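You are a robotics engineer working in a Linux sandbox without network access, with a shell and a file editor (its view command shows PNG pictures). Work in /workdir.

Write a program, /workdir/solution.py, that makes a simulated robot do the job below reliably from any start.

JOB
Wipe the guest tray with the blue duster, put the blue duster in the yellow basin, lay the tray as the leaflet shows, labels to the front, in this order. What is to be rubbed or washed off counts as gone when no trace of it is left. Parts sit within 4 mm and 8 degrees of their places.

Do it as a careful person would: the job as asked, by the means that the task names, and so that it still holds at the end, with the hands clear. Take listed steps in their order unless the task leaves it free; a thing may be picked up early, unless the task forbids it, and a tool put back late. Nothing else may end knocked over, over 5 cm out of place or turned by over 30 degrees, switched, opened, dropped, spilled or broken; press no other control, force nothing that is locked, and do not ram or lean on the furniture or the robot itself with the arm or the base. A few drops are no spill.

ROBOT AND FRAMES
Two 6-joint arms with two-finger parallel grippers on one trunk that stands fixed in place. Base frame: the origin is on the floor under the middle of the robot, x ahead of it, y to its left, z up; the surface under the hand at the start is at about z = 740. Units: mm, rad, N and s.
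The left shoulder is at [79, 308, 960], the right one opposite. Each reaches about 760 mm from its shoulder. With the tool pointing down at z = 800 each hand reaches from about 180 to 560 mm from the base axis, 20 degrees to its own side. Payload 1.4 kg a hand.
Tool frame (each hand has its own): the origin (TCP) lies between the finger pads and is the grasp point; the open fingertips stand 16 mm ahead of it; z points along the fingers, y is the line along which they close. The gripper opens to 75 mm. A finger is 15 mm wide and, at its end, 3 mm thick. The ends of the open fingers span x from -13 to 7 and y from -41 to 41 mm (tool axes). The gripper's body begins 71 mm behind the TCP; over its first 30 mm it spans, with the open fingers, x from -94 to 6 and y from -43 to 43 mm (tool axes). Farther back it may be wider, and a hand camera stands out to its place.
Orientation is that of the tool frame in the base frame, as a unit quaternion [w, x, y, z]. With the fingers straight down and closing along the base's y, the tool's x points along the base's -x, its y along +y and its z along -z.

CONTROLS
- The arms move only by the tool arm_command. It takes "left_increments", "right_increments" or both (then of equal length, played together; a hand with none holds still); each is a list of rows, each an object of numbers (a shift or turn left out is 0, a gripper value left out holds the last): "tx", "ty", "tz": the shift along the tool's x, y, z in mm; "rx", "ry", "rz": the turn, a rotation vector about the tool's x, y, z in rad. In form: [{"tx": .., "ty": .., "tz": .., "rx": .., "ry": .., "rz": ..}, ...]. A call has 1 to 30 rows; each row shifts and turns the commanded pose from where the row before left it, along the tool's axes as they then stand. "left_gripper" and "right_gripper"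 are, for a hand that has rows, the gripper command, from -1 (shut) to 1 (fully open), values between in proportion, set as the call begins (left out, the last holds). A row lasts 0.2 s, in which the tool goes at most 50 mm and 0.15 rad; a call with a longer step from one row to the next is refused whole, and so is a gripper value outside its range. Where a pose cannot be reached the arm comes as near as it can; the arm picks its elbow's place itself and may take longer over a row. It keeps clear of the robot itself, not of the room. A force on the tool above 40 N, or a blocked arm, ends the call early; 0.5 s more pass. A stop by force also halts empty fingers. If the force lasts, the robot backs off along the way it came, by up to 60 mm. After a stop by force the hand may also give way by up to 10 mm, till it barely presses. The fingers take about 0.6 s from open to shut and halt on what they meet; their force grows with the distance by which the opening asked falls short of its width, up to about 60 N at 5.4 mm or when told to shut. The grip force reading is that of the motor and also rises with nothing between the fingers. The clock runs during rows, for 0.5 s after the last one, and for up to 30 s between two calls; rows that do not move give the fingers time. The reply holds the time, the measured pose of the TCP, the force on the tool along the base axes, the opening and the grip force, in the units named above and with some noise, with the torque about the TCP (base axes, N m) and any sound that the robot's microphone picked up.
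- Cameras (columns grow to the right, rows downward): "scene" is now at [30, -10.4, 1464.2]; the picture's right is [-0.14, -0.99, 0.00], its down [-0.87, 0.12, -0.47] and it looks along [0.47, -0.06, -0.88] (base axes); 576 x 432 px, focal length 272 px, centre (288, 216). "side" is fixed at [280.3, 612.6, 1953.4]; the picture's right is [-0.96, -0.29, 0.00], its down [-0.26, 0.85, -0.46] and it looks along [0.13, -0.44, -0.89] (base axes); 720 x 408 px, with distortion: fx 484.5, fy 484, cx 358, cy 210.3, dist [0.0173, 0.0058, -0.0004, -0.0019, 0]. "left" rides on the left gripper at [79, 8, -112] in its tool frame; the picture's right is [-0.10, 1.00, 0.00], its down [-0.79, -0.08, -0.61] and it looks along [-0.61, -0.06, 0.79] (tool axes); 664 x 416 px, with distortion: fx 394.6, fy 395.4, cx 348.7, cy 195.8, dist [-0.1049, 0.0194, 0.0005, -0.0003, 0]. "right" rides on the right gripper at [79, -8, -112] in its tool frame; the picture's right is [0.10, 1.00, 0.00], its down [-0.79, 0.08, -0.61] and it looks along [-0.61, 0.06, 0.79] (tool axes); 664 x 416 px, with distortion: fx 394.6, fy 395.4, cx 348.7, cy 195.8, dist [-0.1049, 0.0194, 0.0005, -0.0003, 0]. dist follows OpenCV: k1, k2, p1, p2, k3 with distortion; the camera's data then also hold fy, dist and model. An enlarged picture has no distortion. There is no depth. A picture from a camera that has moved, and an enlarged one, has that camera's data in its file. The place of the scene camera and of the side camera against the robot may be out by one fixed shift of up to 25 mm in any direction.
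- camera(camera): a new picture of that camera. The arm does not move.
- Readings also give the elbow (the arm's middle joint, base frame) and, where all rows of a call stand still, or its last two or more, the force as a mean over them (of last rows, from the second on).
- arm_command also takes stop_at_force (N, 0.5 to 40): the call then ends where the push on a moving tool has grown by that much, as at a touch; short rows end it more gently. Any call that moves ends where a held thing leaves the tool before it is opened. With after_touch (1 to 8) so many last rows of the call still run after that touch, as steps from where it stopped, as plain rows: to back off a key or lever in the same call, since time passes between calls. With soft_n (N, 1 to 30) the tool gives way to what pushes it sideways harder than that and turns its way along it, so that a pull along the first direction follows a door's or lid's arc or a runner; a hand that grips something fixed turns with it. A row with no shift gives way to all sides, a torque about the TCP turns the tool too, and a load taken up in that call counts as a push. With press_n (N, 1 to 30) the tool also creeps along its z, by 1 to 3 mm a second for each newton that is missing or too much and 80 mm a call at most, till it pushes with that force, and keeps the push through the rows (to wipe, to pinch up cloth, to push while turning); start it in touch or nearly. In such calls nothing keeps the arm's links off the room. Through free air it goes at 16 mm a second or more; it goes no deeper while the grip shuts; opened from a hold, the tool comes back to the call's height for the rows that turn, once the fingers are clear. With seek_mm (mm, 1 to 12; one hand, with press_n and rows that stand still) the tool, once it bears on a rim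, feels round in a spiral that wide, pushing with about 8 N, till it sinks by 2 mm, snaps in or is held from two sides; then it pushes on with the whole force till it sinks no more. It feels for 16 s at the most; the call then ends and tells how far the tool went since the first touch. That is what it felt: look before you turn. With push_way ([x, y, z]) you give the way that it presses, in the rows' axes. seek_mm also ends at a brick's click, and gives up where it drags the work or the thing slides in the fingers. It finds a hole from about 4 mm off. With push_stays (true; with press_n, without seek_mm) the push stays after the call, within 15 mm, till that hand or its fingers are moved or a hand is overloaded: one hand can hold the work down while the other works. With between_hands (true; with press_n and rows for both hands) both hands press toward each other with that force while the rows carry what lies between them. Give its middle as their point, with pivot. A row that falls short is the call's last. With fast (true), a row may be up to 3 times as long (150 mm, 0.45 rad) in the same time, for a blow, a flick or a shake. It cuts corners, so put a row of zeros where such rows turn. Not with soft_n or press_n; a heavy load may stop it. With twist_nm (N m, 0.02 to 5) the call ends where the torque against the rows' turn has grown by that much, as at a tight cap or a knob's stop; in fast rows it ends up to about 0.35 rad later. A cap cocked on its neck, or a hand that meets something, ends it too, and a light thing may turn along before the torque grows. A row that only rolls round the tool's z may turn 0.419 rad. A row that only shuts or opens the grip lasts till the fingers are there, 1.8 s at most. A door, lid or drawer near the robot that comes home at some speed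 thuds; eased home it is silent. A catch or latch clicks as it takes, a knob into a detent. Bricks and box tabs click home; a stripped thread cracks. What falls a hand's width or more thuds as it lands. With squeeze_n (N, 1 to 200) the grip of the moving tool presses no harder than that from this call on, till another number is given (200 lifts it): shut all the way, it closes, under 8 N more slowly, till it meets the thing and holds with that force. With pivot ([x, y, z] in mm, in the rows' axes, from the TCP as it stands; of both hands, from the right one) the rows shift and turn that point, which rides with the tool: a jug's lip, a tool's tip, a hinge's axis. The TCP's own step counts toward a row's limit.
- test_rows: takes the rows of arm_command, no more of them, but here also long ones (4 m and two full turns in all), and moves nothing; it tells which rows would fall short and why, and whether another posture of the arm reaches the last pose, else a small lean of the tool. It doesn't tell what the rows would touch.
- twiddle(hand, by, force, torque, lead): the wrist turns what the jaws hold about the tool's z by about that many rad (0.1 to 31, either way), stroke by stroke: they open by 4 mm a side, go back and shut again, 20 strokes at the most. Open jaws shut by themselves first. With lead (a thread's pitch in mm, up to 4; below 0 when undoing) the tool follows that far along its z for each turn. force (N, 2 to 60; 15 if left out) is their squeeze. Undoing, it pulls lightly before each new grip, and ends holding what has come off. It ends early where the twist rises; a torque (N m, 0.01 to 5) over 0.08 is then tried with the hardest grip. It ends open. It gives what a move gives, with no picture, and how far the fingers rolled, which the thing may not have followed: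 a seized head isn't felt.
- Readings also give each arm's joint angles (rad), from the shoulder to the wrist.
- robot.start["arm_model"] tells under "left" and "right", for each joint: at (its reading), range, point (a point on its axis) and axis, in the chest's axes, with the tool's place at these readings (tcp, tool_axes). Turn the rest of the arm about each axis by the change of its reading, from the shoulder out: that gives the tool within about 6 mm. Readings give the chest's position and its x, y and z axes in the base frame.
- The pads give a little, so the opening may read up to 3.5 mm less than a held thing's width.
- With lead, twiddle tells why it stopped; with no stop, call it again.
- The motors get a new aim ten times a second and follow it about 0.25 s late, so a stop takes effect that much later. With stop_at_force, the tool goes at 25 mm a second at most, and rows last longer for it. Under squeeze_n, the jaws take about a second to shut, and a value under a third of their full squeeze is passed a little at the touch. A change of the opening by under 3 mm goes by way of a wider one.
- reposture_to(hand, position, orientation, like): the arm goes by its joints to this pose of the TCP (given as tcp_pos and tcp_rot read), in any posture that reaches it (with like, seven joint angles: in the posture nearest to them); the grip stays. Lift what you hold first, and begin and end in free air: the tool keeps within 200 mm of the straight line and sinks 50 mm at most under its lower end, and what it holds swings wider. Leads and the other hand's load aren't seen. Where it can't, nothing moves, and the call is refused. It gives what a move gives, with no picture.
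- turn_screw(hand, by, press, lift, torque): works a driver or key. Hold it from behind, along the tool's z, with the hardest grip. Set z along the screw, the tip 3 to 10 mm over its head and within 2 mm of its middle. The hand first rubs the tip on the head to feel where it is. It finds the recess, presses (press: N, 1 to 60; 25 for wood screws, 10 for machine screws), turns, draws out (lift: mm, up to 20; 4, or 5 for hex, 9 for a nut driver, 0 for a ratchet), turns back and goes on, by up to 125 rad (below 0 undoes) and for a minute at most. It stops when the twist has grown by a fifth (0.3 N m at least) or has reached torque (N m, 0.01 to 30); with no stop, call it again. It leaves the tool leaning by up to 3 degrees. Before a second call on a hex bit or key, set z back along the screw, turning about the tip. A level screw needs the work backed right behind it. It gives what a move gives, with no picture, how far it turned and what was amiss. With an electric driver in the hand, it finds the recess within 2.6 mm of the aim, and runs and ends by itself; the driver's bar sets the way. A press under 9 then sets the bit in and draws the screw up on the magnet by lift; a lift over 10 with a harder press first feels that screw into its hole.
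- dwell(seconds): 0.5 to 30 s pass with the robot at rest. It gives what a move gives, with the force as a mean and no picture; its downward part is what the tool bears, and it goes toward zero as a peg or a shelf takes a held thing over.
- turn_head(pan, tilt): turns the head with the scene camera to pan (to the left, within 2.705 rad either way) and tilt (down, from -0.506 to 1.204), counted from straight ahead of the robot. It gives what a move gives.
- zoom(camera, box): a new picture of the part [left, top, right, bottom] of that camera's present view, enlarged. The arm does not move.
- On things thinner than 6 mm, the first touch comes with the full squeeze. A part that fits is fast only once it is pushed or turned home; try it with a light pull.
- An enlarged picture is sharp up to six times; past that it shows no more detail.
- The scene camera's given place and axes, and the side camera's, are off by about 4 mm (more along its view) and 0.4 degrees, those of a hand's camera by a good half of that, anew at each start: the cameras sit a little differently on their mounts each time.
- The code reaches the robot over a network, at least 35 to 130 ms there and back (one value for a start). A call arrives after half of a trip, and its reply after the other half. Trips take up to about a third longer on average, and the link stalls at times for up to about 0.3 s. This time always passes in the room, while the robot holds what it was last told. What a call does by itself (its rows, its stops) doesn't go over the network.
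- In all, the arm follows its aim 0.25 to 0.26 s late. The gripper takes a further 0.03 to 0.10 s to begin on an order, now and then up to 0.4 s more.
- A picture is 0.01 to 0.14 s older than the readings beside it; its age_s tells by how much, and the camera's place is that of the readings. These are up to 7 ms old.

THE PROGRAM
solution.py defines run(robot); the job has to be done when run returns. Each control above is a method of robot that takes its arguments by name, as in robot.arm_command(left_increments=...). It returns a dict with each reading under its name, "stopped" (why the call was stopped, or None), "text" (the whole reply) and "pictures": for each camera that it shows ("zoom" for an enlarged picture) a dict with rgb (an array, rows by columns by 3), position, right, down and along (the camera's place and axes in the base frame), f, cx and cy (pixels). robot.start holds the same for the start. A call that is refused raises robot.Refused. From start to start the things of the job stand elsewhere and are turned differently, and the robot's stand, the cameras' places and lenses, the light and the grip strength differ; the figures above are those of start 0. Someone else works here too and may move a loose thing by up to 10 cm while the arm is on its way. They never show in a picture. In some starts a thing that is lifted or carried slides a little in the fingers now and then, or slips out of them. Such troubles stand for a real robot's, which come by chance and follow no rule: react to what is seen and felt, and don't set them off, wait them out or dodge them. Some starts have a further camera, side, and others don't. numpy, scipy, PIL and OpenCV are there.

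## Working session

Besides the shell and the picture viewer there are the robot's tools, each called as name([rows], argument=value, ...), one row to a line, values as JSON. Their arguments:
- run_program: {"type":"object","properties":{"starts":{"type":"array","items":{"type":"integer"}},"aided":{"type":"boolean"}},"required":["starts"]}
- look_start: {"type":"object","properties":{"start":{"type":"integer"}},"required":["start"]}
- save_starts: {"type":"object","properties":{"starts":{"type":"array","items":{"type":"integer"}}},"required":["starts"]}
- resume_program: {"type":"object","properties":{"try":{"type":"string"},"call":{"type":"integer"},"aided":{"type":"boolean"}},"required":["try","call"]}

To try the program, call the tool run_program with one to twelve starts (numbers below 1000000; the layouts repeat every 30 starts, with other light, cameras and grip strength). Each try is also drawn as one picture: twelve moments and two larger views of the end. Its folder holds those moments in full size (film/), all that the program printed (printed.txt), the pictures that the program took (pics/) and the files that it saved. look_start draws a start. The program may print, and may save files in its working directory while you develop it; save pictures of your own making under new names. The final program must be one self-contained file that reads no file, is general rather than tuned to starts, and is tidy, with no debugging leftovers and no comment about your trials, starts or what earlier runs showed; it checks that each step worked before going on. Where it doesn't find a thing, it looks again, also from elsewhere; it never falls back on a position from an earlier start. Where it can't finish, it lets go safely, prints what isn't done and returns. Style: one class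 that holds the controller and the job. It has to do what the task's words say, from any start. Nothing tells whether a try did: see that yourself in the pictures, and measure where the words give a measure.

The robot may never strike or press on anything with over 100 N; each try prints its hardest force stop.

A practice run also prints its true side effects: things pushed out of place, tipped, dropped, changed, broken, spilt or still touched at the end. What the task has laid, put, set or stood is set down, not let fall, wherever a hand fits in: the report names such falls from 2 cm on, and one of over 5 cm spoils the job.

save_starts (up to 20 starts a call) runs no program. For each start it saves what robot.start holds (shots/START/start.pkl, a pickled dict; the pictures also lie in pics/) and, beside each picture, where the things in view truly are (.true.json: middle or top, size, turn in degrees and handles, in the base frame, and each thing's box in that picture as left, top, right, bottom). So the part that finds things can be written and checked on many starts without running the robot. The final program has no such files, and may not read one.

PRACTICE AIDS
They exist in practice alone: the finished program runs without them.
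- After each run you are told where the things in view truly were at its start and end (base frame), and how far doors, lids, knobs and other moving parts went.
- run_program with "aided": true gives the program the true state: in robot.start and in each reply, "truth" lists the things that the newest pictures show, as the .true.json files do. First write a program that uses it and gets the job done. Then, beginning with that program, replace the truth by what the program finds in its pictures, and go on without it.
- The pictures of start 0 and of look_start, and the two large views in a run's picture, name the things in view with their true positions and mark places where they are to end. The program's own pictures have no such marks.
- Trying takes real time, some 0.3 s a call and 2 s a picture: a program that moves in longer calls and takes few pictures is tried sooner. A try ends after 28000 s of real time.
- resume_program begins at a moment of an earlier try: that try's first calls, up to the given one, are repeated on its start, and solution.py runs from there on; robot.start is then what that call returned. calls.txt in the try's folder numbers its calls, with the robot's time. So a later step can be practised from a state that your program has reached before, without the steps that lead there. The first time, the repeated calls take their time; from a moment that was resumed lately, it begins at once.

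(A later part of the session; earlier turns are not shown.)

run_program(starts=[0,1,2,3,4,5,6,7,8,9,10,12])

```text
start 0: the program ran to its end; ended at 4712 s after 4833 calls; force stops 0; side effects: none; picture: runs/019_start0/film.png
truly, at the start (base frame, mm): blue duster middle [355.0, -320.0, 750.0]; guest tray middle [428.0, -56.0, 750.0], turned -180.0 degrees; basin top [355.0, -320.0, 744.0], turned -88.0 degrees; teak bottle stand middle [271.0, 322.0, 752.0], turned -88.0 degrees; shampoo miniature middle [295.0, 184.0, 787.0], turned 125.0 degrees; conditioner miniature middle [465.0, 425.0, 787.0], turned 161.0 degrees; shower gel miniature middle [454.0, 223.0, 787.0], turned 105.0 degrees; body lotion miniature middle [421.0, 143.0, 787.0], turned 15.0 degrees; teak carton rack middle [528.0, 350.0, 755.0], turned -91.0 degrees; dental kit carton middle [351.0, 398.0, 790.0], turned 139.0 degrees; vanity kit carton middle [539.0, 211.0, 777.0], turned -93.0 degrees; shower cap carton middle [630.0, 130.0, 777.0], turned 21.0 degrees; grey soap dish middle [684.0, 379.0, 749.0], turned -90.0 degrees; wrapped guest soap middle [617.0, 208.0, 751.0], turned 1.0 degrees; teak coaster middle [570.0, -347.0, 748.0], turned 87.0 degrees; tooth glass middle [568.0, -249.0, 783.0], turned 92.0 degrees
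truly, at the end (base frame, mm): blue duster middle [355.0, -320.0, 750.0]; guest tray middle [428.0, -56.0, 750.0], turned -180.0 degrees; basin top [355.0, -320.0, 744.0], turned -88.0 degrees; teak bottle stand middle [480.0, -57.0, 756.0], turned 0.0 degrees; shampoo miniature middle [435.0, -467.0, 787.0], turned 125.0 degrees; conditioner miniature middle [504.0, -57.0, 797.0], turned -178.0 degrees; shower gel miniature middle [457.0, -58.0, 797.0], turned -180.0 degrees; body lotion miniature middle [410.0, -59.0, 797.0], turned -180.0 degrees; teak carton rack middle [493.0, -143.0, 759.0], turned -178.0 degrees; dental kit carton middle [553.0, -142.0, 800.0], turned -178.0 degrees; vanity kit carton middle [573.0, 208.0, 767.0], turned -89.0 degrees; shower cap carton middle [307.0, -490.0, 777.0], turned 0.0 degrees; grey soap dish middle [486.0, 20.0, 753.0], turned 180.0 degrees; wrapped guest soap middle [617.0, 208.0, 751.0], turned 1.0 degrees; teak coaster middle [313.0, -5.0, 752.0], turned -151.0 degrees; tooth glass middle [301.0, -115.0, 793.0], turned -88.0 degrees
4711 s; tries 41111992649194321
Not done: laying the carton rack, laying the bottle stand, laying the back coaster, laying the front coaster, laying the vanity kit, laying the shower cap, laying the shampoo, laying the soap

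start 1: the program ran to its end; ended at 1808 s after 1690 calls; force stops 0; side effects: none; picture: runs/019_start1/film.png
truly, at the start (base frame, mm): blue duster middle [346.0, -211.0, 750.0]; guest tray middle [386.0, 133.0, 750.0], turned -88.0 degrees; basin top [346.0, -211.0, 744.0], turned -85.0 degrees; teak bottle stand middle [299.0, 577.0, 752.0], turned 85.0 degrees; shampoo miniature middle [693.0, 410.0, 787.0], turned 79.0 degrees; conditioner miniature middle [394.0, 352.0, 787.0], turned 74.0 degrees; shower gel miniature middle [301.0, 411.0, 787.0], turned -9.0 degrees; body lotion miniature middle [412.0, 628.0, 787.0], turned -126.0 degrees; teak carton rack middle [518.0, 478.0, 755.0], turned -87.0 degrees; dental kit carton middle [618.0, 264.0, 790.0], turned -164.0 degrees; vanity kit carton middle [453.0, 510.0, 777.0], turned 146.0 degrees; shower cap carton middle [244.0, 420.0, 777.0], turned 85.0 degrees; grey soap dish middle [614.0, 523.0, 749.0], turned -38.0 degrees; wrapped guest soap middle [515.0, 626.0, 751.0], turned -126.0 degrees; teak coaster middle [529.0, -129.0, 748.0], turned 25.0 degrees; tooth glass middle [442.0, -365.0, 783.0], turned -84.0 degrees
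truly, at the end (base frame, mm): blue duster middle [346.0, -211.0, 750.0]; guest tray middle [386.0, 133.0, 750.0], turned -88.0 degrees; basin top [346.0, -211.0, 744.0], turned -85.0 degrees; teak bottle stand middle [381.0, 192.0, 756.0], turned -87.0 degrees; shampoo miniature middle [379.0, 262.0, 797.0], turned -91.0 degrees; conditioner miniature middle [381.0, 216.0, 797.0], turned -89.0 degrees; shower gel miniature middle [381.0, 170.0, 797.0], turned -92.0 degrees; body lotion miniature middle [384.0, 124.0, 797.0], turned -94.0 degrees; teak carton rack middle [468.0, 198.0, 759.0], turned -86.0 degrees; dental kit carton middle [465.0, 257.0, 800.0], turned -87.0 degrees; vanity kit carton middle [468.0, 199.0, 787.0], turned -87.0 degrees; shower cap carton middle [472.0, 139.0, 787.0], turned -86.0 degrees; grey soap dish middle [309.0, 190.0, 753.0], turned 93.0 degrees; wrapped guest soap middle [310.0, 190.0, 759.0], turned -87.0 degrees; teak coaster middle [442.0, 20.0, 752.0], turned 74.0 degrees; tooth glass middle [441.0, 20.0, 793.0], turned 173.0 degrees
1807 s; tries 11113112754331192
Not done: laying the carton rack, laying the bottle stand, laying the back cover

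start 2: the program ran to its end; ended at 1998 s after 1839 calls; force stops 0; side effects: none; picture: runs/019_start2/film.png
truly, at the start (base frame, mm): blue duster middle [304.0, -242.0, 750.0]; guest tray middle [321.0, 75.0, 750.0], turned 91.0 degrees; basin top [303.0, -243.0, 744.0], turned -92.0 degrees; teak bottle stand middle [295.0, 436.0, 752.0], turned 105.0 degrees; shampoo miniature middle [458.0, 586.0, 787.0], turned 72.0 degrees; conditioner miniature middle [491.0, 406.0, 787.0], turned 124.0 degrees; shower gel miniature middle [544.0, 26.0, 787.0], turned -101.0 degrees; body lotion miniature middle [220.0, 574.0, 787.0], turned 105.0 degrees; teak carton rack middle [660.0, 449.0, 755.0], turned 114.0 degrees; dental kit carton middle [554.0, 498.0, 790.0], turned -106.0 degrees; vanity kit carton middle [483.0, 311.0, 777.0], turned 135.0 degrees; shower cap carton middle [564.0, 360.0, 777.0], turned 107.0 degrees; grey soap dish middle [431.0, 492.0, 749.0], turned 180.0 degrees; wrapped guest soap middle [518.0, 115.0, 751.0], turned -45.0 degrees; teak coaster middle [650.0, -244.0, 748.0], turned -103.0 degrees; tooth glass middle [425.0, -401.0, 783.0], turned -60.0 degrees
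truly, at the end (base frame, mm): blue duster middle [304.0, -242.0, 750.0]; guest tray middle [321.0, 75.0, 750.0], turned 91.0 degrees; basin top [303.0, -243.0, 744.0], turned -92.0 degrees; teak bottle stand middle [308.0, 138.0, 756.0], turned 95.0 degrees; shampoo miniature middle [301.0, 207.0, 797.0], turned -86.0 degrees; conditioner miniature middle [306.0, 161.0, 797.0], turned -88.0 degrees; shower gel miniature middle [309.0, 114.0, 797.0], turned -87.0 degrees; body lotion miniature middle [314.0, 68.0, 797.0], turned -85.0 degrees; teak carton rack middle [398.0, 137.0, 759.0], turned 94.0 degrees; dental kit carton middle [394.0, 197.0, 800.0], turned -87.0 degrees; vanity kit carton middle [398.0, 136.0, 787.0], turned -86.0 degrees; shower cap carton middle [403.0, 77.0, 787.0], turned -86.0 degrees; grey soap dish middle [246.0, 132.0, 753.0], turned 91.0 degrees; wrapped guest soap middle [246.0, 131.0, 759.0], turned -90.0 degrees; teak coaster middle [372.0, -43.0, 752.0], turned 60.0 degrees; tooth glass middle [277.0, -46.0, 793.0], turned -45.0 degrees
1997 s; tries 41111112997411191
Not done: laying the carton rack, laying the bottle stand, laying the conditioner, laying the back cover

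start 3: the program ran to its end; ended at 1430 s after 1267 calls; force stops 0; side effects: none; picture: runs/019_start3/film.png
truly, at the start (base frame, mm): blue duster middle [365.0, -349.0, 750.0]; guest tray middle [416.0, 19.0, 750.0], turned -87.0 degrees; basin top [365.0, -349.0, 744.0], turned -88.0 degrees; teak bottle stand middle [263.0, 324.0, 752.0], turned 81.0 degrees; shampoo miniature middle [587.0, 522.0, 787.0], turned -40.0 degrees; conditioner miniature middle [785.0, 308.0, 787.0], turned 16.0 degrees; shower gel miniature middle [485.0, 303.0, 787.0], turned -78.0 degrees; body lotion miniature middle [285.0, 512.0, 787.0], turned 29.0 degrees; teak carton rack middle [602.0, 308.0, 755.0], turned -88.0 degrees; dental kit carton middle [378.0, 352.0, 790.0], turned -67.0 degrees; vanity kit carton middle [383.0, 253.0, 777.0], turned -69.0 degrees; shower cap carton middle [403.0, 495.0, 777.0], turned -30.0 degrees; grey soap dish middle [783.0, 232.0, 749.0], turned 10.0 degrees; wrapped guest soap middle [606.0, 64.0, 751.0], turned -163.0 degrees; teak coaster middle [511.0, -227.0, 748.0], turned -87.0 degrees; tooth glass middle [609.0, -143.0, 783.0], turned -131.0 degrees
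truly, at the end (base frame, mm): blue duster middle [365.0, -349.0, 750.0]; guest tray middle [416.0, 19.0, 750.0], turned -87.0 degrees; basin top [365.0, -349.0, 744.0], turned -88.0 degrees; teak bottle stand middle [412.0, 80.0, 756.0], turned 92.0 degrees; shampoo miniature middle [411.0, 148.0, 797.0], turned -89.0 degrees; conditioner miniature middle [785.0, 308.0, 787.0], turned 16.0 degrees; shower gel miniature middle [412.0, 58.0, 797.0], turned -89.0 degrees; body lotion miniature middle [415.0, 10.0, 797.0], turned -94.0 degrees; teak carton rack middle [497.0, 82.0, 759.0], turned 92.0 degrees; dental kit carton middle [496.0, 142.0, 800.0], turned -88.0 degrees; vanity kit carton middle [498.0, 82.0, 787.0], turned -88.0 degrees; shower cap carton middle [500.0, 22.0, 787.0], turned -88.0 degrees; grey soap dish middle [282.0, 446.0, 749.0], turned 134.0 degrees; wrapped guest soap middle [275.0, 446.0, 769.0], turned -151.0 degrees; teak coaster middle [473.0, -98.0, 752.0], turned 96.0 degrees; tooth glass middle [375.0, -101.0, 793.0], turned -175.0 degrees
1423 s; tries 21911111953541122
Not done: laying the bottle stand, laying the soap dish, laying the conditioner, laying the shower gel, laying the soap

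start 4: the program ran to its end; ended at 1459 s after 1325 calls; force stops 0; side effects: none; picture: runs/019_start4/film.png
truly, at the start (base frame, mm): blue duster middle [345.0, -261.0, 750.0]; guest tray middle [401.0, 60.0, 750.0], turned -93.0 degrees; basin top [345.0, -262.0, 744.0], turned -90.0 degrees; teak bottle stand middle [295.0, 389.0, 752.0], turned -88.0 degrees; shampoo miniature middle [497.0, 553.0, 787.0], turned -133.0 degrees; conditioner miniature middle [380.0, 421.0, 787.0], turned -28.0 degrees; shower gel miniature middle [617.0, 225.0, 787.0], turned -67.0 degrees; body lotion miniature middle [367.0, 292.0, 787.0], turned 65.0 degrees; teak carton rack middle [525.0, 375.0, 755.0], turned -92.0 degrees; dental kit carton middle [598.0, 423.0, 790.0], turned 111.0 degrees; vanity kit carton middle [409.0, 355.0, 777.0], turned 1.0 degrees; shower cap carton middle [458.0, 294.0, 777.0], turned 111.0 degrees; grey soap dish middle [607.0, 537.0, 749.0], turned 28.0 degrees; wrapped guest soap middle [664.0, 338.0, 751.0], turned -88.0 degrees; teak coaster middle [680.0, -310.0, 748.0], turned 55.0 degrees; tooth glass middle [579.0, -204.0, 783.0], turned -93.0 degrees
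truly, at the end (base frame, mm): blue duster middle [345.0, -261.0, 750.0]; guest tray middle [401.0, 60.0, 750.0], turned -93.0 degrees; basin top [345.0, -262.0, 744.0], turned -90.0 degrees; teak bottle stand middle [398.0, 118.0, 756.0], turned -96.0 degrees; shampoo miniature middle [406.0, 186.0, 797.0], turned -97.0 degrees; conditioner miniature middle [400.0, 142.0, 797.0], turned -97.0 degrees; shower gel miniature middle [397.0, 95.0, 797.0], turned -98.0 degrees; body lotion miniature middle [390.0, 49.0, 797.0], turned -97.0 degrees; teak carton rack middle [486.0, 116.0, 759.0], turned -93.0 degrees; dental kit carton middle [489.0, 175.0, 800.0], turned -93.0 degrees; vanity kit carton middle [487.0, 116.0, 787.0], turned -93.0 degrees; shower cap carton middle [483.0, 56.0, 787.0], turned -92.0 degrees; grey soap dish middle [329.0, 121.0, 753.0], turned -92.0 degrees; wrapped guest soap middle [331.0, 122.0, 759.0], turned -89.0 degrees; teak coaster middle [350.0, -59.0, 752.0], turned 99.0 degrees; tooth glass middle [348.0, -60.0, 793.0], turned -141.0 degrees
1458 s; tries 11122112141771121
Not done: laying the bottle stand

start 5: the program ran to its end; ended at 2832 s after 2559 calls; force stops 0; side effects: none; picture: runs/019_start5/film.png
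truly, at the start (base frame, mm): blue duster middle [396.0, -284.0, 750.0]; guest tray middle [424.0, -25.0, 750.0], turned -1.0 degrees; basin top [396.0, -284.0, 744.0], turned -98.0 degrees; teak bottle stand middle [290.0, 247.0, 752.0], turned -88.0 degrees; shampoo miniature middle [601.0, 504.0, 787.0], turned 13.0 degrees; conditioner miniature middle [384.0, 467.0, 787.0], turned 83.0 degrees; shower gel miniature middle [325.0, 443.0, 787.0], turned 9.0 degrees; body lotion miniature middle [302.0, 546.0, 787.0], turned 158.0 degrees; teak carton rack middle [519.0, 306.0, 755.0], turned 88.0 degrees; dental kit carton middle [501.0, 507.0, 790.0], turned 51.0 degrees; vanity kit carton middle [373.0, 269.0, 777.0], turned -111.0 degrees; shower cap carton middle [391.0, 331.0, 777.0], turned -28.0 degrees; grey soap dish middle [696.0, 388.0, 749.0], turned 41.0 degrees; wrapped guest soap middle [616.0, 205.0, 751.0], turned 78.0 degrees; teak coaster middle [554.0, -234.0, 748.0], turned -98.0 degrees; tooth glass middle [731.0, -228.0, 783.0], turned -175.0 degrees
truly, at the end (base frame, mm): blue duster middle [396.0, -284.0, 750.0]; guest tray middle [424.0, -25.0, 750.0], turned -1.0 degrees; basin top [396.0, -284.0, 744.0], turned -98.0 degrees; teak bottle stand middle [473.0, -29.0, 756.0], turned -1.0 degrees; shampoo miniature middle [543.0, -30.0, 797.0], turned 179.0 degrees; conditioner miniature middle [495.0, -29.0, 797.0], turned 177.0 degrees; shower gel miniature middle [451.0, -29.0, 797.0], turned 178.0 degrees; body lotion miniature middle [404.0, -29.0, 797.0], turned -180.0 degrees; teak carton rack middle [480.0, -113.0, 759.0], turned -3.0 degrees; dental kit carton middle [540.0, -116.0, 800.0], turned 178.0 degrees; vanity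 kit carton middle [481.0, -113.0, 787.0], turned 177.0 degrees; shower cap carton middle [420.0, -109.0, 787.0], turned 178.0 degrees; grey soap dish middle [483.0, 48.0, 753.0], turned -1.0 degrees; wrapped guest soap middle [480.0, 43.0, 759.0], turned 180.0 degrees; teak coaster middle [303.0, -73.0, 752.0], turned -175.0 degrees; tooth glass middle [731.0, -228.0, 783.0], turned -175.0 degrees
2821 s; tries 11212114657179900
Not done: laying the carton rack, laying the bottle stand, laying the conditioner, laying the soap, laying the back glass, laying the front glass, laying the back cover, laying the front cover

start 6: the program ran to its end; ended at 3377 s after 2637 calls; force stops 0; side effects: none; picture: runs/019_start6/film.png
truly, at the start (base frame, mm): blue duster middle [317.0, -443.0, 750.0]; guest tray middle [337.0, -119.0, 750.0], turned -91.0 degrees; basin top [317.0, -443.0, 744.0], turned -84.0 degrees; teak bottle stand middle [241.0, 222.0, 752.0], turned -96.0 degrees; shampoo miniature middle [321.0, 258.0, 787.0], turned -80.0 degrees; conditioner miniature middle [602.0, 210.0, 787.0], turned 170.0 degrees; shower gel miniature middle [439.0, 111.0, 787.0], turned 108.0 degrees; body lotion miniature middle [380.0, 285.0, 787.0], turned 168.0 degrees; teak carton rack middle [521.0, 232.0, 755.0], turned -94.0 degrees; dental kit carton middle [399.0, 197.0, 790.0], turned 147.0 degrees; vanity kit carton middle [610.0, 380.0, 777.0], turned 105.0 degrees; shower cap carton middle [329.0, 373.0, 777.0], turned -73.0 degrees; grey soap dish middle [672.0, 240.0, 749.0], turned 88.0 degrees; wrapped guest soap middle [550.0, 2.0, 751.0], turned 114.0 degrees; teak coaster middle [540.0, -151.0, 748.0], turned -114.0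 degrees; tooth glass middle [483.0, -430.0, 783.0], turned -174.0 degrees
truly, at the end (base frame, mm): blue duster middle [317.0, -443.0, 750.0]; guest tray middle [337.0, -119.0, 750.0], turned -91.0 degrees; basin top [317.0, -443.0, 744.0], turned -84.0 degrees; teak bottle stand middle [322.0, -50.0, 756.0], turned -90.0 degrees; shampoo miniature middle [267.0, 113.0, 787.0], turned -80.0 degrees; conditioner miniature middle [322.0, -27.0, 797.0], turned -89.0 degrees; shower gel miniature middle [321.0, -72.0, 797.0], turned -88.0 degrees; body lotion miniature middle [323.0, -119.0, 797.0], turned -90.0 degrees; teak carton rack middle [417.0, -62.0, 759.0], turned -89.0 degrees; dental kit carton middle [416.0, -3.0, 800.0], turned -89.0 degrees; vanity kit carton middle [417.0, -62.0, 787.0], turned -89.0 degrees; shower cap carton middle [419.0, -123.0, 787.0], turned -89.0 degrees; grey soap dish middle [254.0, -60.0, 753.0], turned 89.0 degrees; wrapped guest soap middle [253.0, -58.0, 759.0], turned -91.0 degrees; teak coaster middle [378.0, -238.0, 752.0], turned 7.0 degrees; tooth glass middle [269.0, -236.0, 793.0], turned 95.0 degrees
3369 s; tries 42423224889469203
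Not done: laying the bottle stand, laying the front coaster, laying the shower gel, laying the shampoo, laying the body lotion, laying the back glass, laying the back cover

start 7: the program ran to its end; ended at 1919 s after 1583 calls; force stops 0; side effects: none; picture: runs/019_start7/film.png
truly, at the start (base frame, mm): blue duster middle [362.0, -384.0, 750.0]; guest tray middle [396.0, -52.0, 750.0], turned -91.0 degrees; basin top [362.0, -384.0, 744.0], turned -94.0 degrees; teak bottle stand middle [260.0, 249.0, 752.0], turned -96.0 degrees; shampoo miniature middle [438.0, 446.0, 787.0], turned -66.0 degrees; conditioner miniature middle [444.0, 208.0, 787.0], turned 90.0 degrees; shower gel miniature middle [381.0, 208.0, 787.0], turned -159.0 degrees; body lotion miniature middle [281.0, 416.0, 787.0], turned -53.0 degrees; teak carton rack middle [518.0, 290.0, 755.0], turned -99.0 degrees; dental kit carton middle [427.0, 295.0, 790.0], turned 57.0 degrees; vanity kit carton middle [562.0, -75.0, 777.0], turned 67.0 degrees; shower cap carton middle [362.0, 297.0, 777.0], turned 149.0 degrees; grey soap dish middle [632.0, 347.0, 749.0], turned -135.0 degrees; wrapped guest soap middle [610.0, 148.0, 751.0], turned -44.0 degrees; teak coaster middle [507.0, -318.0, 748.0], turned -85.0 degrees; tooth glass middle [600.0, -300.0, 783.0], turned 167.0 degrees
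truly, at the end (base frame, mm): blue duster middle [362.0, -384.0, 750.0]; guest tray middle [396.0, -51.0, 750.0], turned -91.0 degrees; basin top [362.0, -384.0, 744.0], turned -94.0 degrees; teak bottle stand middle [399.0, 5.0, 756.0], turned -91.0 degrees; shampoo miniature middle [402.0, 73.0, 797.0], turned -92.0 degrees; conditioner miniature middle [476.0, 151.0, 757.0], turned -82.0 degrees; shower gel miniature middle [399.0, -17.0, 797.0], turned -90.0 degrees; body lotion miniature middle [397.0, -63.0, 797.0], turned -89.0 degrees; teak carton rack middle [489.0, 11.0, 759.0], turned 89.0 degrees; dental kit carton middle [490.0, 72.0, 800.0], turned -90.0 degrees; vanity kit carton middle [490.0, 12.0, 787.0], turned -91.0 degrees; shower cap carton middle [490.0, -49.0, 787.0], turned -90.0 degrees; grey soap dish middle [319.0, 6.0, 753.0], turned -92.0 degrees; wrapped guest soap middle [320.0, 6.0, 759.0], turned -92.0 degrees; teak coaster middle [446.0, -171.0, 752.0], turned -54.0 degrees; tooth glass middle [446.0, -172.0, 793.0], turned 178.0 degrees
1918 s; tries 11711231932111122
Not done: laying the carton rack, laying the conditioner

start 8: the program ran to its end; ended at 1875 s after 1508 calls; force stops 0; side effects: none; picture: runs/019_start8/film.png
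truly, at the start (base frame, mm): blue duster middle [338.0, -271.0, 750.0]; guest tray middle [371.0, 76.0, 750.0], turned -89.0 degrees; basin top [337.0, -271.0, 744.0], turned -85.0 degrees; teak bottle stand middle [344.0, 394.0, 752.0], turned -88.0 degrees; shampoo miniature middle [435.0, 339.0, 787.0], turned -86.0 degrees; conditioner miniature middle [419.0, 492.0, 787.0], turned -75.0 degrees; shower gel miniature middle [618.0, 387.0, 787.0], turned 109.0 degrees; body lotion miniature middle [581.0, 272.0, 787.0], turned 26.0 degrees; teak carton rack middle [508.0, 377.0, 755.0], turned -87.0 degrees; dental kit carton middle [371.0, 552.0, 790.0], turned 142.0 degrees; vanity kit carton middle [453.0, 557.0, 777.0], turned -102.0 degrees; shower cap carton middle [680.0, 429.0, 777.0], turned -78.0 degrees; grey soap dish middle [601.0, 551.0, 749.0], turned -108.0 degrees; wrapped guest soap middle [637.0, 162.0, 751.0], turned -71.0 degrees; teak coaster middle [526.0, -189.0, 748.0], turned -13.0 degrees; tooth glass middle [644.0, -183.0, 783.0], turned -118.0 degrees
truly, at the end (base frame, mm): blue duster middle [338.0, -271.0, 750.0]; guest tray middle [371.0, 76.0, 750.0], turned -89.0 degrees; basin top [337.0, -271.0, 744.0], turned -85.0 degrees; teak bottle stand middle [371.0, 138.0, 756.0], turned 91.0 degrees; shampoo miniature middle [306.0, 368.0, 787.0], turned -110.0 degrees; conditioner miniature middle [371.0, 161.0, 797.0], turned -91.0 degrees; shower gel miniature middle [371.0, 115.0, 797.0], turned -92.0 degrees; body lotion miniature middle [371.0, 70.0, 797.0], turned -90.0 degrees; teak carton rack middle [454.0, 136.0, 759.0], turned 91.0 degrees; dental kit carton middle [453.0, 197.0, 800.0], turned -89.0 degrees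; vanity kit carton middle [454.0, 135.0, 787.0], turned -89.0 degrees; shower cap carton middle [455.0, 75.0, 787.0], turned -88.0 degrees; grey soap dish middle [312.0, 125.0, 753.0], turned 95.0 degrees; wrapped guest soap middle [312.0, 135.0, 759.0], turned -85.0 degrees; teak coaster middle [321.0, -43.0, 752.0], turned -102.0 degrees; tooth glass middle [420.0, -41.0, 793.0], turned -163.0 degrees
1873 s; tries 11211121189291622
Not done: laying the bottle stand, laying the soap dish, laying the front coaster, laying the shampoo, laying the soap

start 9: the program ran to its end; ended at 1574 s after 1440 calls; force stops 0; side effects: none; picture: runs/019_start9/film.png
truly, at the start (base frame, mm): blue duster middle [297.0, -347.0, 750.0]; guest tray middle [327.0, -4.0, 750.0], turned -88.0 degrees; basin top [297.0, -347.0, 744.0], turned -87.0 degrees; teak bottle stand middle [243.0, 292.0, 752.0], turned -86.0 degrees; shampoo miniature middle [289.0, 560.0, 787.0], turned 168.0 degrees; conditioner miniature middle [456.0, 463.0, 787.0], turned 14.0 degrees; shower gel miniature middle [316.0, 369.0, 787.0], turned 179.0 degrees; body lotion miniature middle [384.0, 246.0, 787.0], turned -171.0 degrees; teak carton rack middle [457.0, 297.0, 755.0], turned 90.0 degrees; dental kit carton middle [654.0, 407.0, 790.0], turned 52.0 degrees; vanity kit carton middle [538.0, 386.0, 777.0], turned 74.0 degrees; shower cap carton middle [371.0, 427.0, 777.0], turned -174.0 degrees; grey soap dish middle [655.0, 307.0, 749.0], turned -138.0 degrees; wrapped guest soap middle [540.0, 222.0, 751.0], turned 129.0 degrees; teak coaster middle [558.0, 23.0, 748.0], turned 104.0 degrees; tooth glass middle [555.0, -125.0, 783.0], turned 73.0 degrees
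truly, at the end (base frame, mm): blue duster middle [297.0, -347.0, 750.0]; guest tray middle [327.0, -4.0, 750.0], turned -88.0 degrees; basin top [297.0, -347.0, 744.0], turned -87.0 degrees; teak bottle stand middle [325.0, 54.0, 756.0], turned -88.0 degrees; shampoo miniature middle [323.0, 122.0, 797.0], turned -86.0 degrees; conditioner miniature middle [326.0, 76.0, 797.0], turned -90.0 degrees; shower gel miniature middle [327.0, 32.0, 797.0], turned -89.0 degrees; body lotion miniature middle [329.0, -15.0, 797.0], turned -88.0 degrees; teak carton rack middle [414.0, 59.0, 759.0], turned -88.0 degrees; dental kit carton middle [412.0, 119.0, 800.0], turned -88.0 degrees; vanity kit carton middle [415.0, 60.0, 787.0], turned -88.0 degrees; shower cap carton middle [417.0, -1.0, 787.0], turned -87.0 degrees; grey soap dish middle [250.0, 52.0, 753.0], turned 92.0 degrees; wrapped guest soap middle [250.0, 51.0, 759.0], turned -88.0 degrees; teak coaster middle [284.0, -125.0, 752.0], turned -59.0 degrees; tooth glass middle [284.0, -125.0, 793.0], turned 16.0 degrees
1573 s; tries 11211112578521112
Not done: laying the carton rack

start 10: the program ran to its end; ended at 1511 s after 1392 calls; force stops 0; side effects: none; picture: runs/019_start10/film.png
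truly, at the start (base frame, mm): blue duster middle [333.0, -245.0, 750.0]; guest tray middle [410.0, 50.0, 750.0], turned -90.0 degrees; basin top [333.0, -245.0, 744.0], turned -88.0 degrees; teak bottle stand middle [303.0, 357.0, 752.0], turned -92.0 degrees; shampoo miniature middle [411.0, 582.0, 787.0], turned 135.0 degrees; conditioner miniature middle [373.0, 420.0, 787.0], turned 71.0 degrees; shower gel miniature middle [373.0, 482.0, 787.0], turned 151.0 degrees; body lotion miniature middle [242.0, 189.0, 787.0], turned -100.0 degrees; teak carton rack middle [475.0, 383.0, 755.0], turned -103.0 degrees; dental kit carton middle [582.0, 156.0, 790.0], turned 158.0 degrees; vanity kit carton middle [592.0, 534.0, 777.0], turned -50.0 degrees; shower cap carton middle [385.0, 305.0, 777.0], turned -63.0 degrees; grey soap dish middle [607.0, 394.0, 749.0], turned -5.0 degrees; wrapped guest soap middle [563.0, 287.0, 751.0], turned -117.0 degrees; teak coaster middle [516.0, -194.0, 748.0], turned -92.0 degrees; tooth glass middle [768.0, -332.0, 783.0], turned -14.0 degrees
truly, at the end (base frame, mm): blue duster middle [333.0, -245.0, 750.0]; guest tray middle [410.0, 50.0, 750.0], turned -90.0 degrees; basin top [333.0, -245.0, 744.0], turned -88.0 degrees; teak bottle stand middle [405.0, 111.0, 756.0], turned -89.0 degrees; shampoo miniature middle [405.0, 180.0, 797.0], turned -91.0 degrees; conditioner miniature middle [405.0, 133.0, 797.0], turned -91.0 degrees; shower gel miniature middle [406.0, 88.0, 797.0], turned -90.0 degrees; body lotion miniature middle [407.0, 41.0, 797.0], turned -90.0 degrees; teak carton rack middle [499.0, 109.0, 759.0], turned 89.0 degrees; dental kit carton middle [501.0, 168.0, 800.0], turned -91.0 degrees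; vanity kit carton middle [499.0, 109.0, 787.0], turned -91.0 degrees; shower cap carton middle [498.0, 49.0, 787.0], turned -92.0 degrees; grey soap dish middle [335.0, 110.0, 753.0], turned -90.0 degrees; wrapped guest soap middle [337.0, 109.0, 759.0], turned -91.0 degrees; teak coaster middle [458.0, -70.0, 752.0], turned -153.0 degrees; tooth glass middle [768.0, -332.0, 783.0], turned -14.0 degrees
1509 s; tries 12212121769311920
Not done: laying the carton rack, laying the bottle stand, laying the shower gel, laying the front glass, laying the front cover

start 12: the program ran to its end; ended at 1834 s after 1395 calls; force stops 0; side effects: none; picture: runs/019_start12/film.png
truly, at the start (base frame, mm): blue duster middle [266.0, -275.0, 750.0]; guest tray middle [296.0, 43.0, 750.0], turned -87.0 degrees; basin top [266.0, -275.0, 744.0], turned -87.0 degrees; teak bottle stand middle [246.0, 564.0, 752.0], turned -15.0 degrees; shampoo miniature middle [179.0, 473.0, 787.0], turned -87.0 degrees; conditioner miniature middle [250.0, 326.0, 787.0], turned -98.0 degrees; shower gel miniature middle [508.0, 198.0, 787.0], turned -153.0 degrees; body lotion miniature middle [416.0, 589.0, 787.0], turned -60.0 degrees; teak carton rack middle [432.0, 358.0, 755.0], turned -95.0 degrees; dental kit carton middle [278.0, 457.0, 790.0], turned -18.0 degrees; vanity kit carton middle [323.0, 283.0, 777.0], turned 20.0 degrees; shower cap carton middle [514.0, 542.0, 777.0], turned -80.0 degrees; grey soap dish middle [581.0, 417.0, 749.0], turned -23.0 degrees; wrapped guest soap middle [510.0, 45.0, 751.0], turned 176.0 degrees; teak coaster middle [411.0, -208.0, 748.0], turned 6.0 degrees; tooth glass middle [508.0, -129.0, 783.0], turned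 157.0 degrees
truly, at the end (base frame, mm): blue duster middle [266.0, -275.0, 750.0]; guest tray middle [296.0, 43.0, 750.0], turned -87.0 degrees; basin top [266.0, -275.0, 744.0], turned -87.0 degrees; teak bottle stand middle [287.0, 107.0, 756.0], turned -84.0 degrees; shampoo miniature middle [281.0, 175.0, 797.0], turned -86.0 degrees; conditioner miniature middle [285.0, 130.0, 797.0], turned -83.0 degrees; shower gel miniature middle [289.0, 85.0, 797.0], turned -82.0 degrees; body lotion miniature middle [294.0, 39.0, 797.0], turned -84.0 degrees; teak carton rack middle [377.0, 108.0, 759.0], turned -86.0 degrees; dental kit carton middle [373.0, 168.0, 800.0], turned -86.0 degrees; vanity kit carton middle [378.0, 108.0, 787.0], turned -86.0 degrees; shower cap carton middle [382.0, 49.0, 787.0], turned -86.0 degrees; grey soap dish middle [220.0, 99.0, 753.0], turned -87.0 degrees; wrapped guest soap middle [221.0, 99.0, 759.0], turned -87.0 degrees; teak coaster middle [259.0, -77.0, 752.0], turned 70.0 degrees; tooth glass middle [259.0, -77.0, 793.0], turned -80.0 degrees
1832 s; tries 11111111569571121
Not done: laying the bottle stand, laying the shower gel, laying the shampoo, laying the body lotion
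```

```bash
cd /workdir; ls; ls dev tmp | head -100; wc -l dev/*.py; ls runs | tail -20
```

```text
build.sh
dev
pics
py
runs
shots
solution.py
start0
tmp
dev:
arm.py
cloth.py
ctl.py
ctl_job.py
ctl_lay.py
ctl_wipe.py
data.py
debug.py
detect.py
geom.py
kin.py
labels.py
load.py
parts.py
plan.py
shapes.py
track.py
vision.py
viz.py

tmp:
a.png
b.png
both.sh
bundle.py
c1.py
cams.pkl
closeups.pkl
d0.txt
d1.txt
det.py
e1.py
e2.py
e3.py
e4.py
e5.py
e6.py
e7.py
e8.py
e9.py
err.pkl
err.py
errfit.py
fr.py
g.py
kf.py
kinfit.py
lab0.py
lab1.py
lab2.py
lab3.py
leaf.py
mock.py
mont.py
nowipe.py
plan.py
pm.py
prof.py
sh.py
show.py
soapref.npy
t.py
v.py
v2.py
w0.pkl
w1.pkl
w10.pkl
w11.pkl
w12.pkl
w13.pkl
w14.pkl
w15.pkl
w16.pkl
w17.pkl
w18.pkl
w19.pkl
w2.pkl
w20.pkl
w21.pkl
w22.pkl
w23.pkl
w24.pkl
w25.pkl
w26.pkl
w27.pkl
w28.pkl
w29.pkl
w3.pkl
w4.pkl
w5.pkl
w6.pkl
w7.pkl
w8.pkl
w9.pkl
why.py
worlds.pkl
   161 dev/arm.py
    73 dev/cloth.py
   329 dev/ctl.py
    32 dev/ctl_job.py
   283 dev/ctl_lay.py
   104 dev/ctl_wipe.py
    24 dev/data.py
   169 dev/debug.py
   235 dev/detect.py
    99 dev/geom.py
    41 dev/kin.py
   127 dev/labels.py
     6 dev/load.py
   189 dev/parts.py
   360 dev/plan.py
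   107 dev/shapes.py
    90 dev/track.py
   206 dev/vision.py
    21 dev/viz.py
  2656 total
014_start27
014_start28
014_start29
015_start9
016_start9
017_start9
018_start1
018_start9
019_start0
019_start1
019_start10
019_start12
019_start2
019_start3
019_start4
019_start5
019_start6
019_start7
019_start8
019_start9
```

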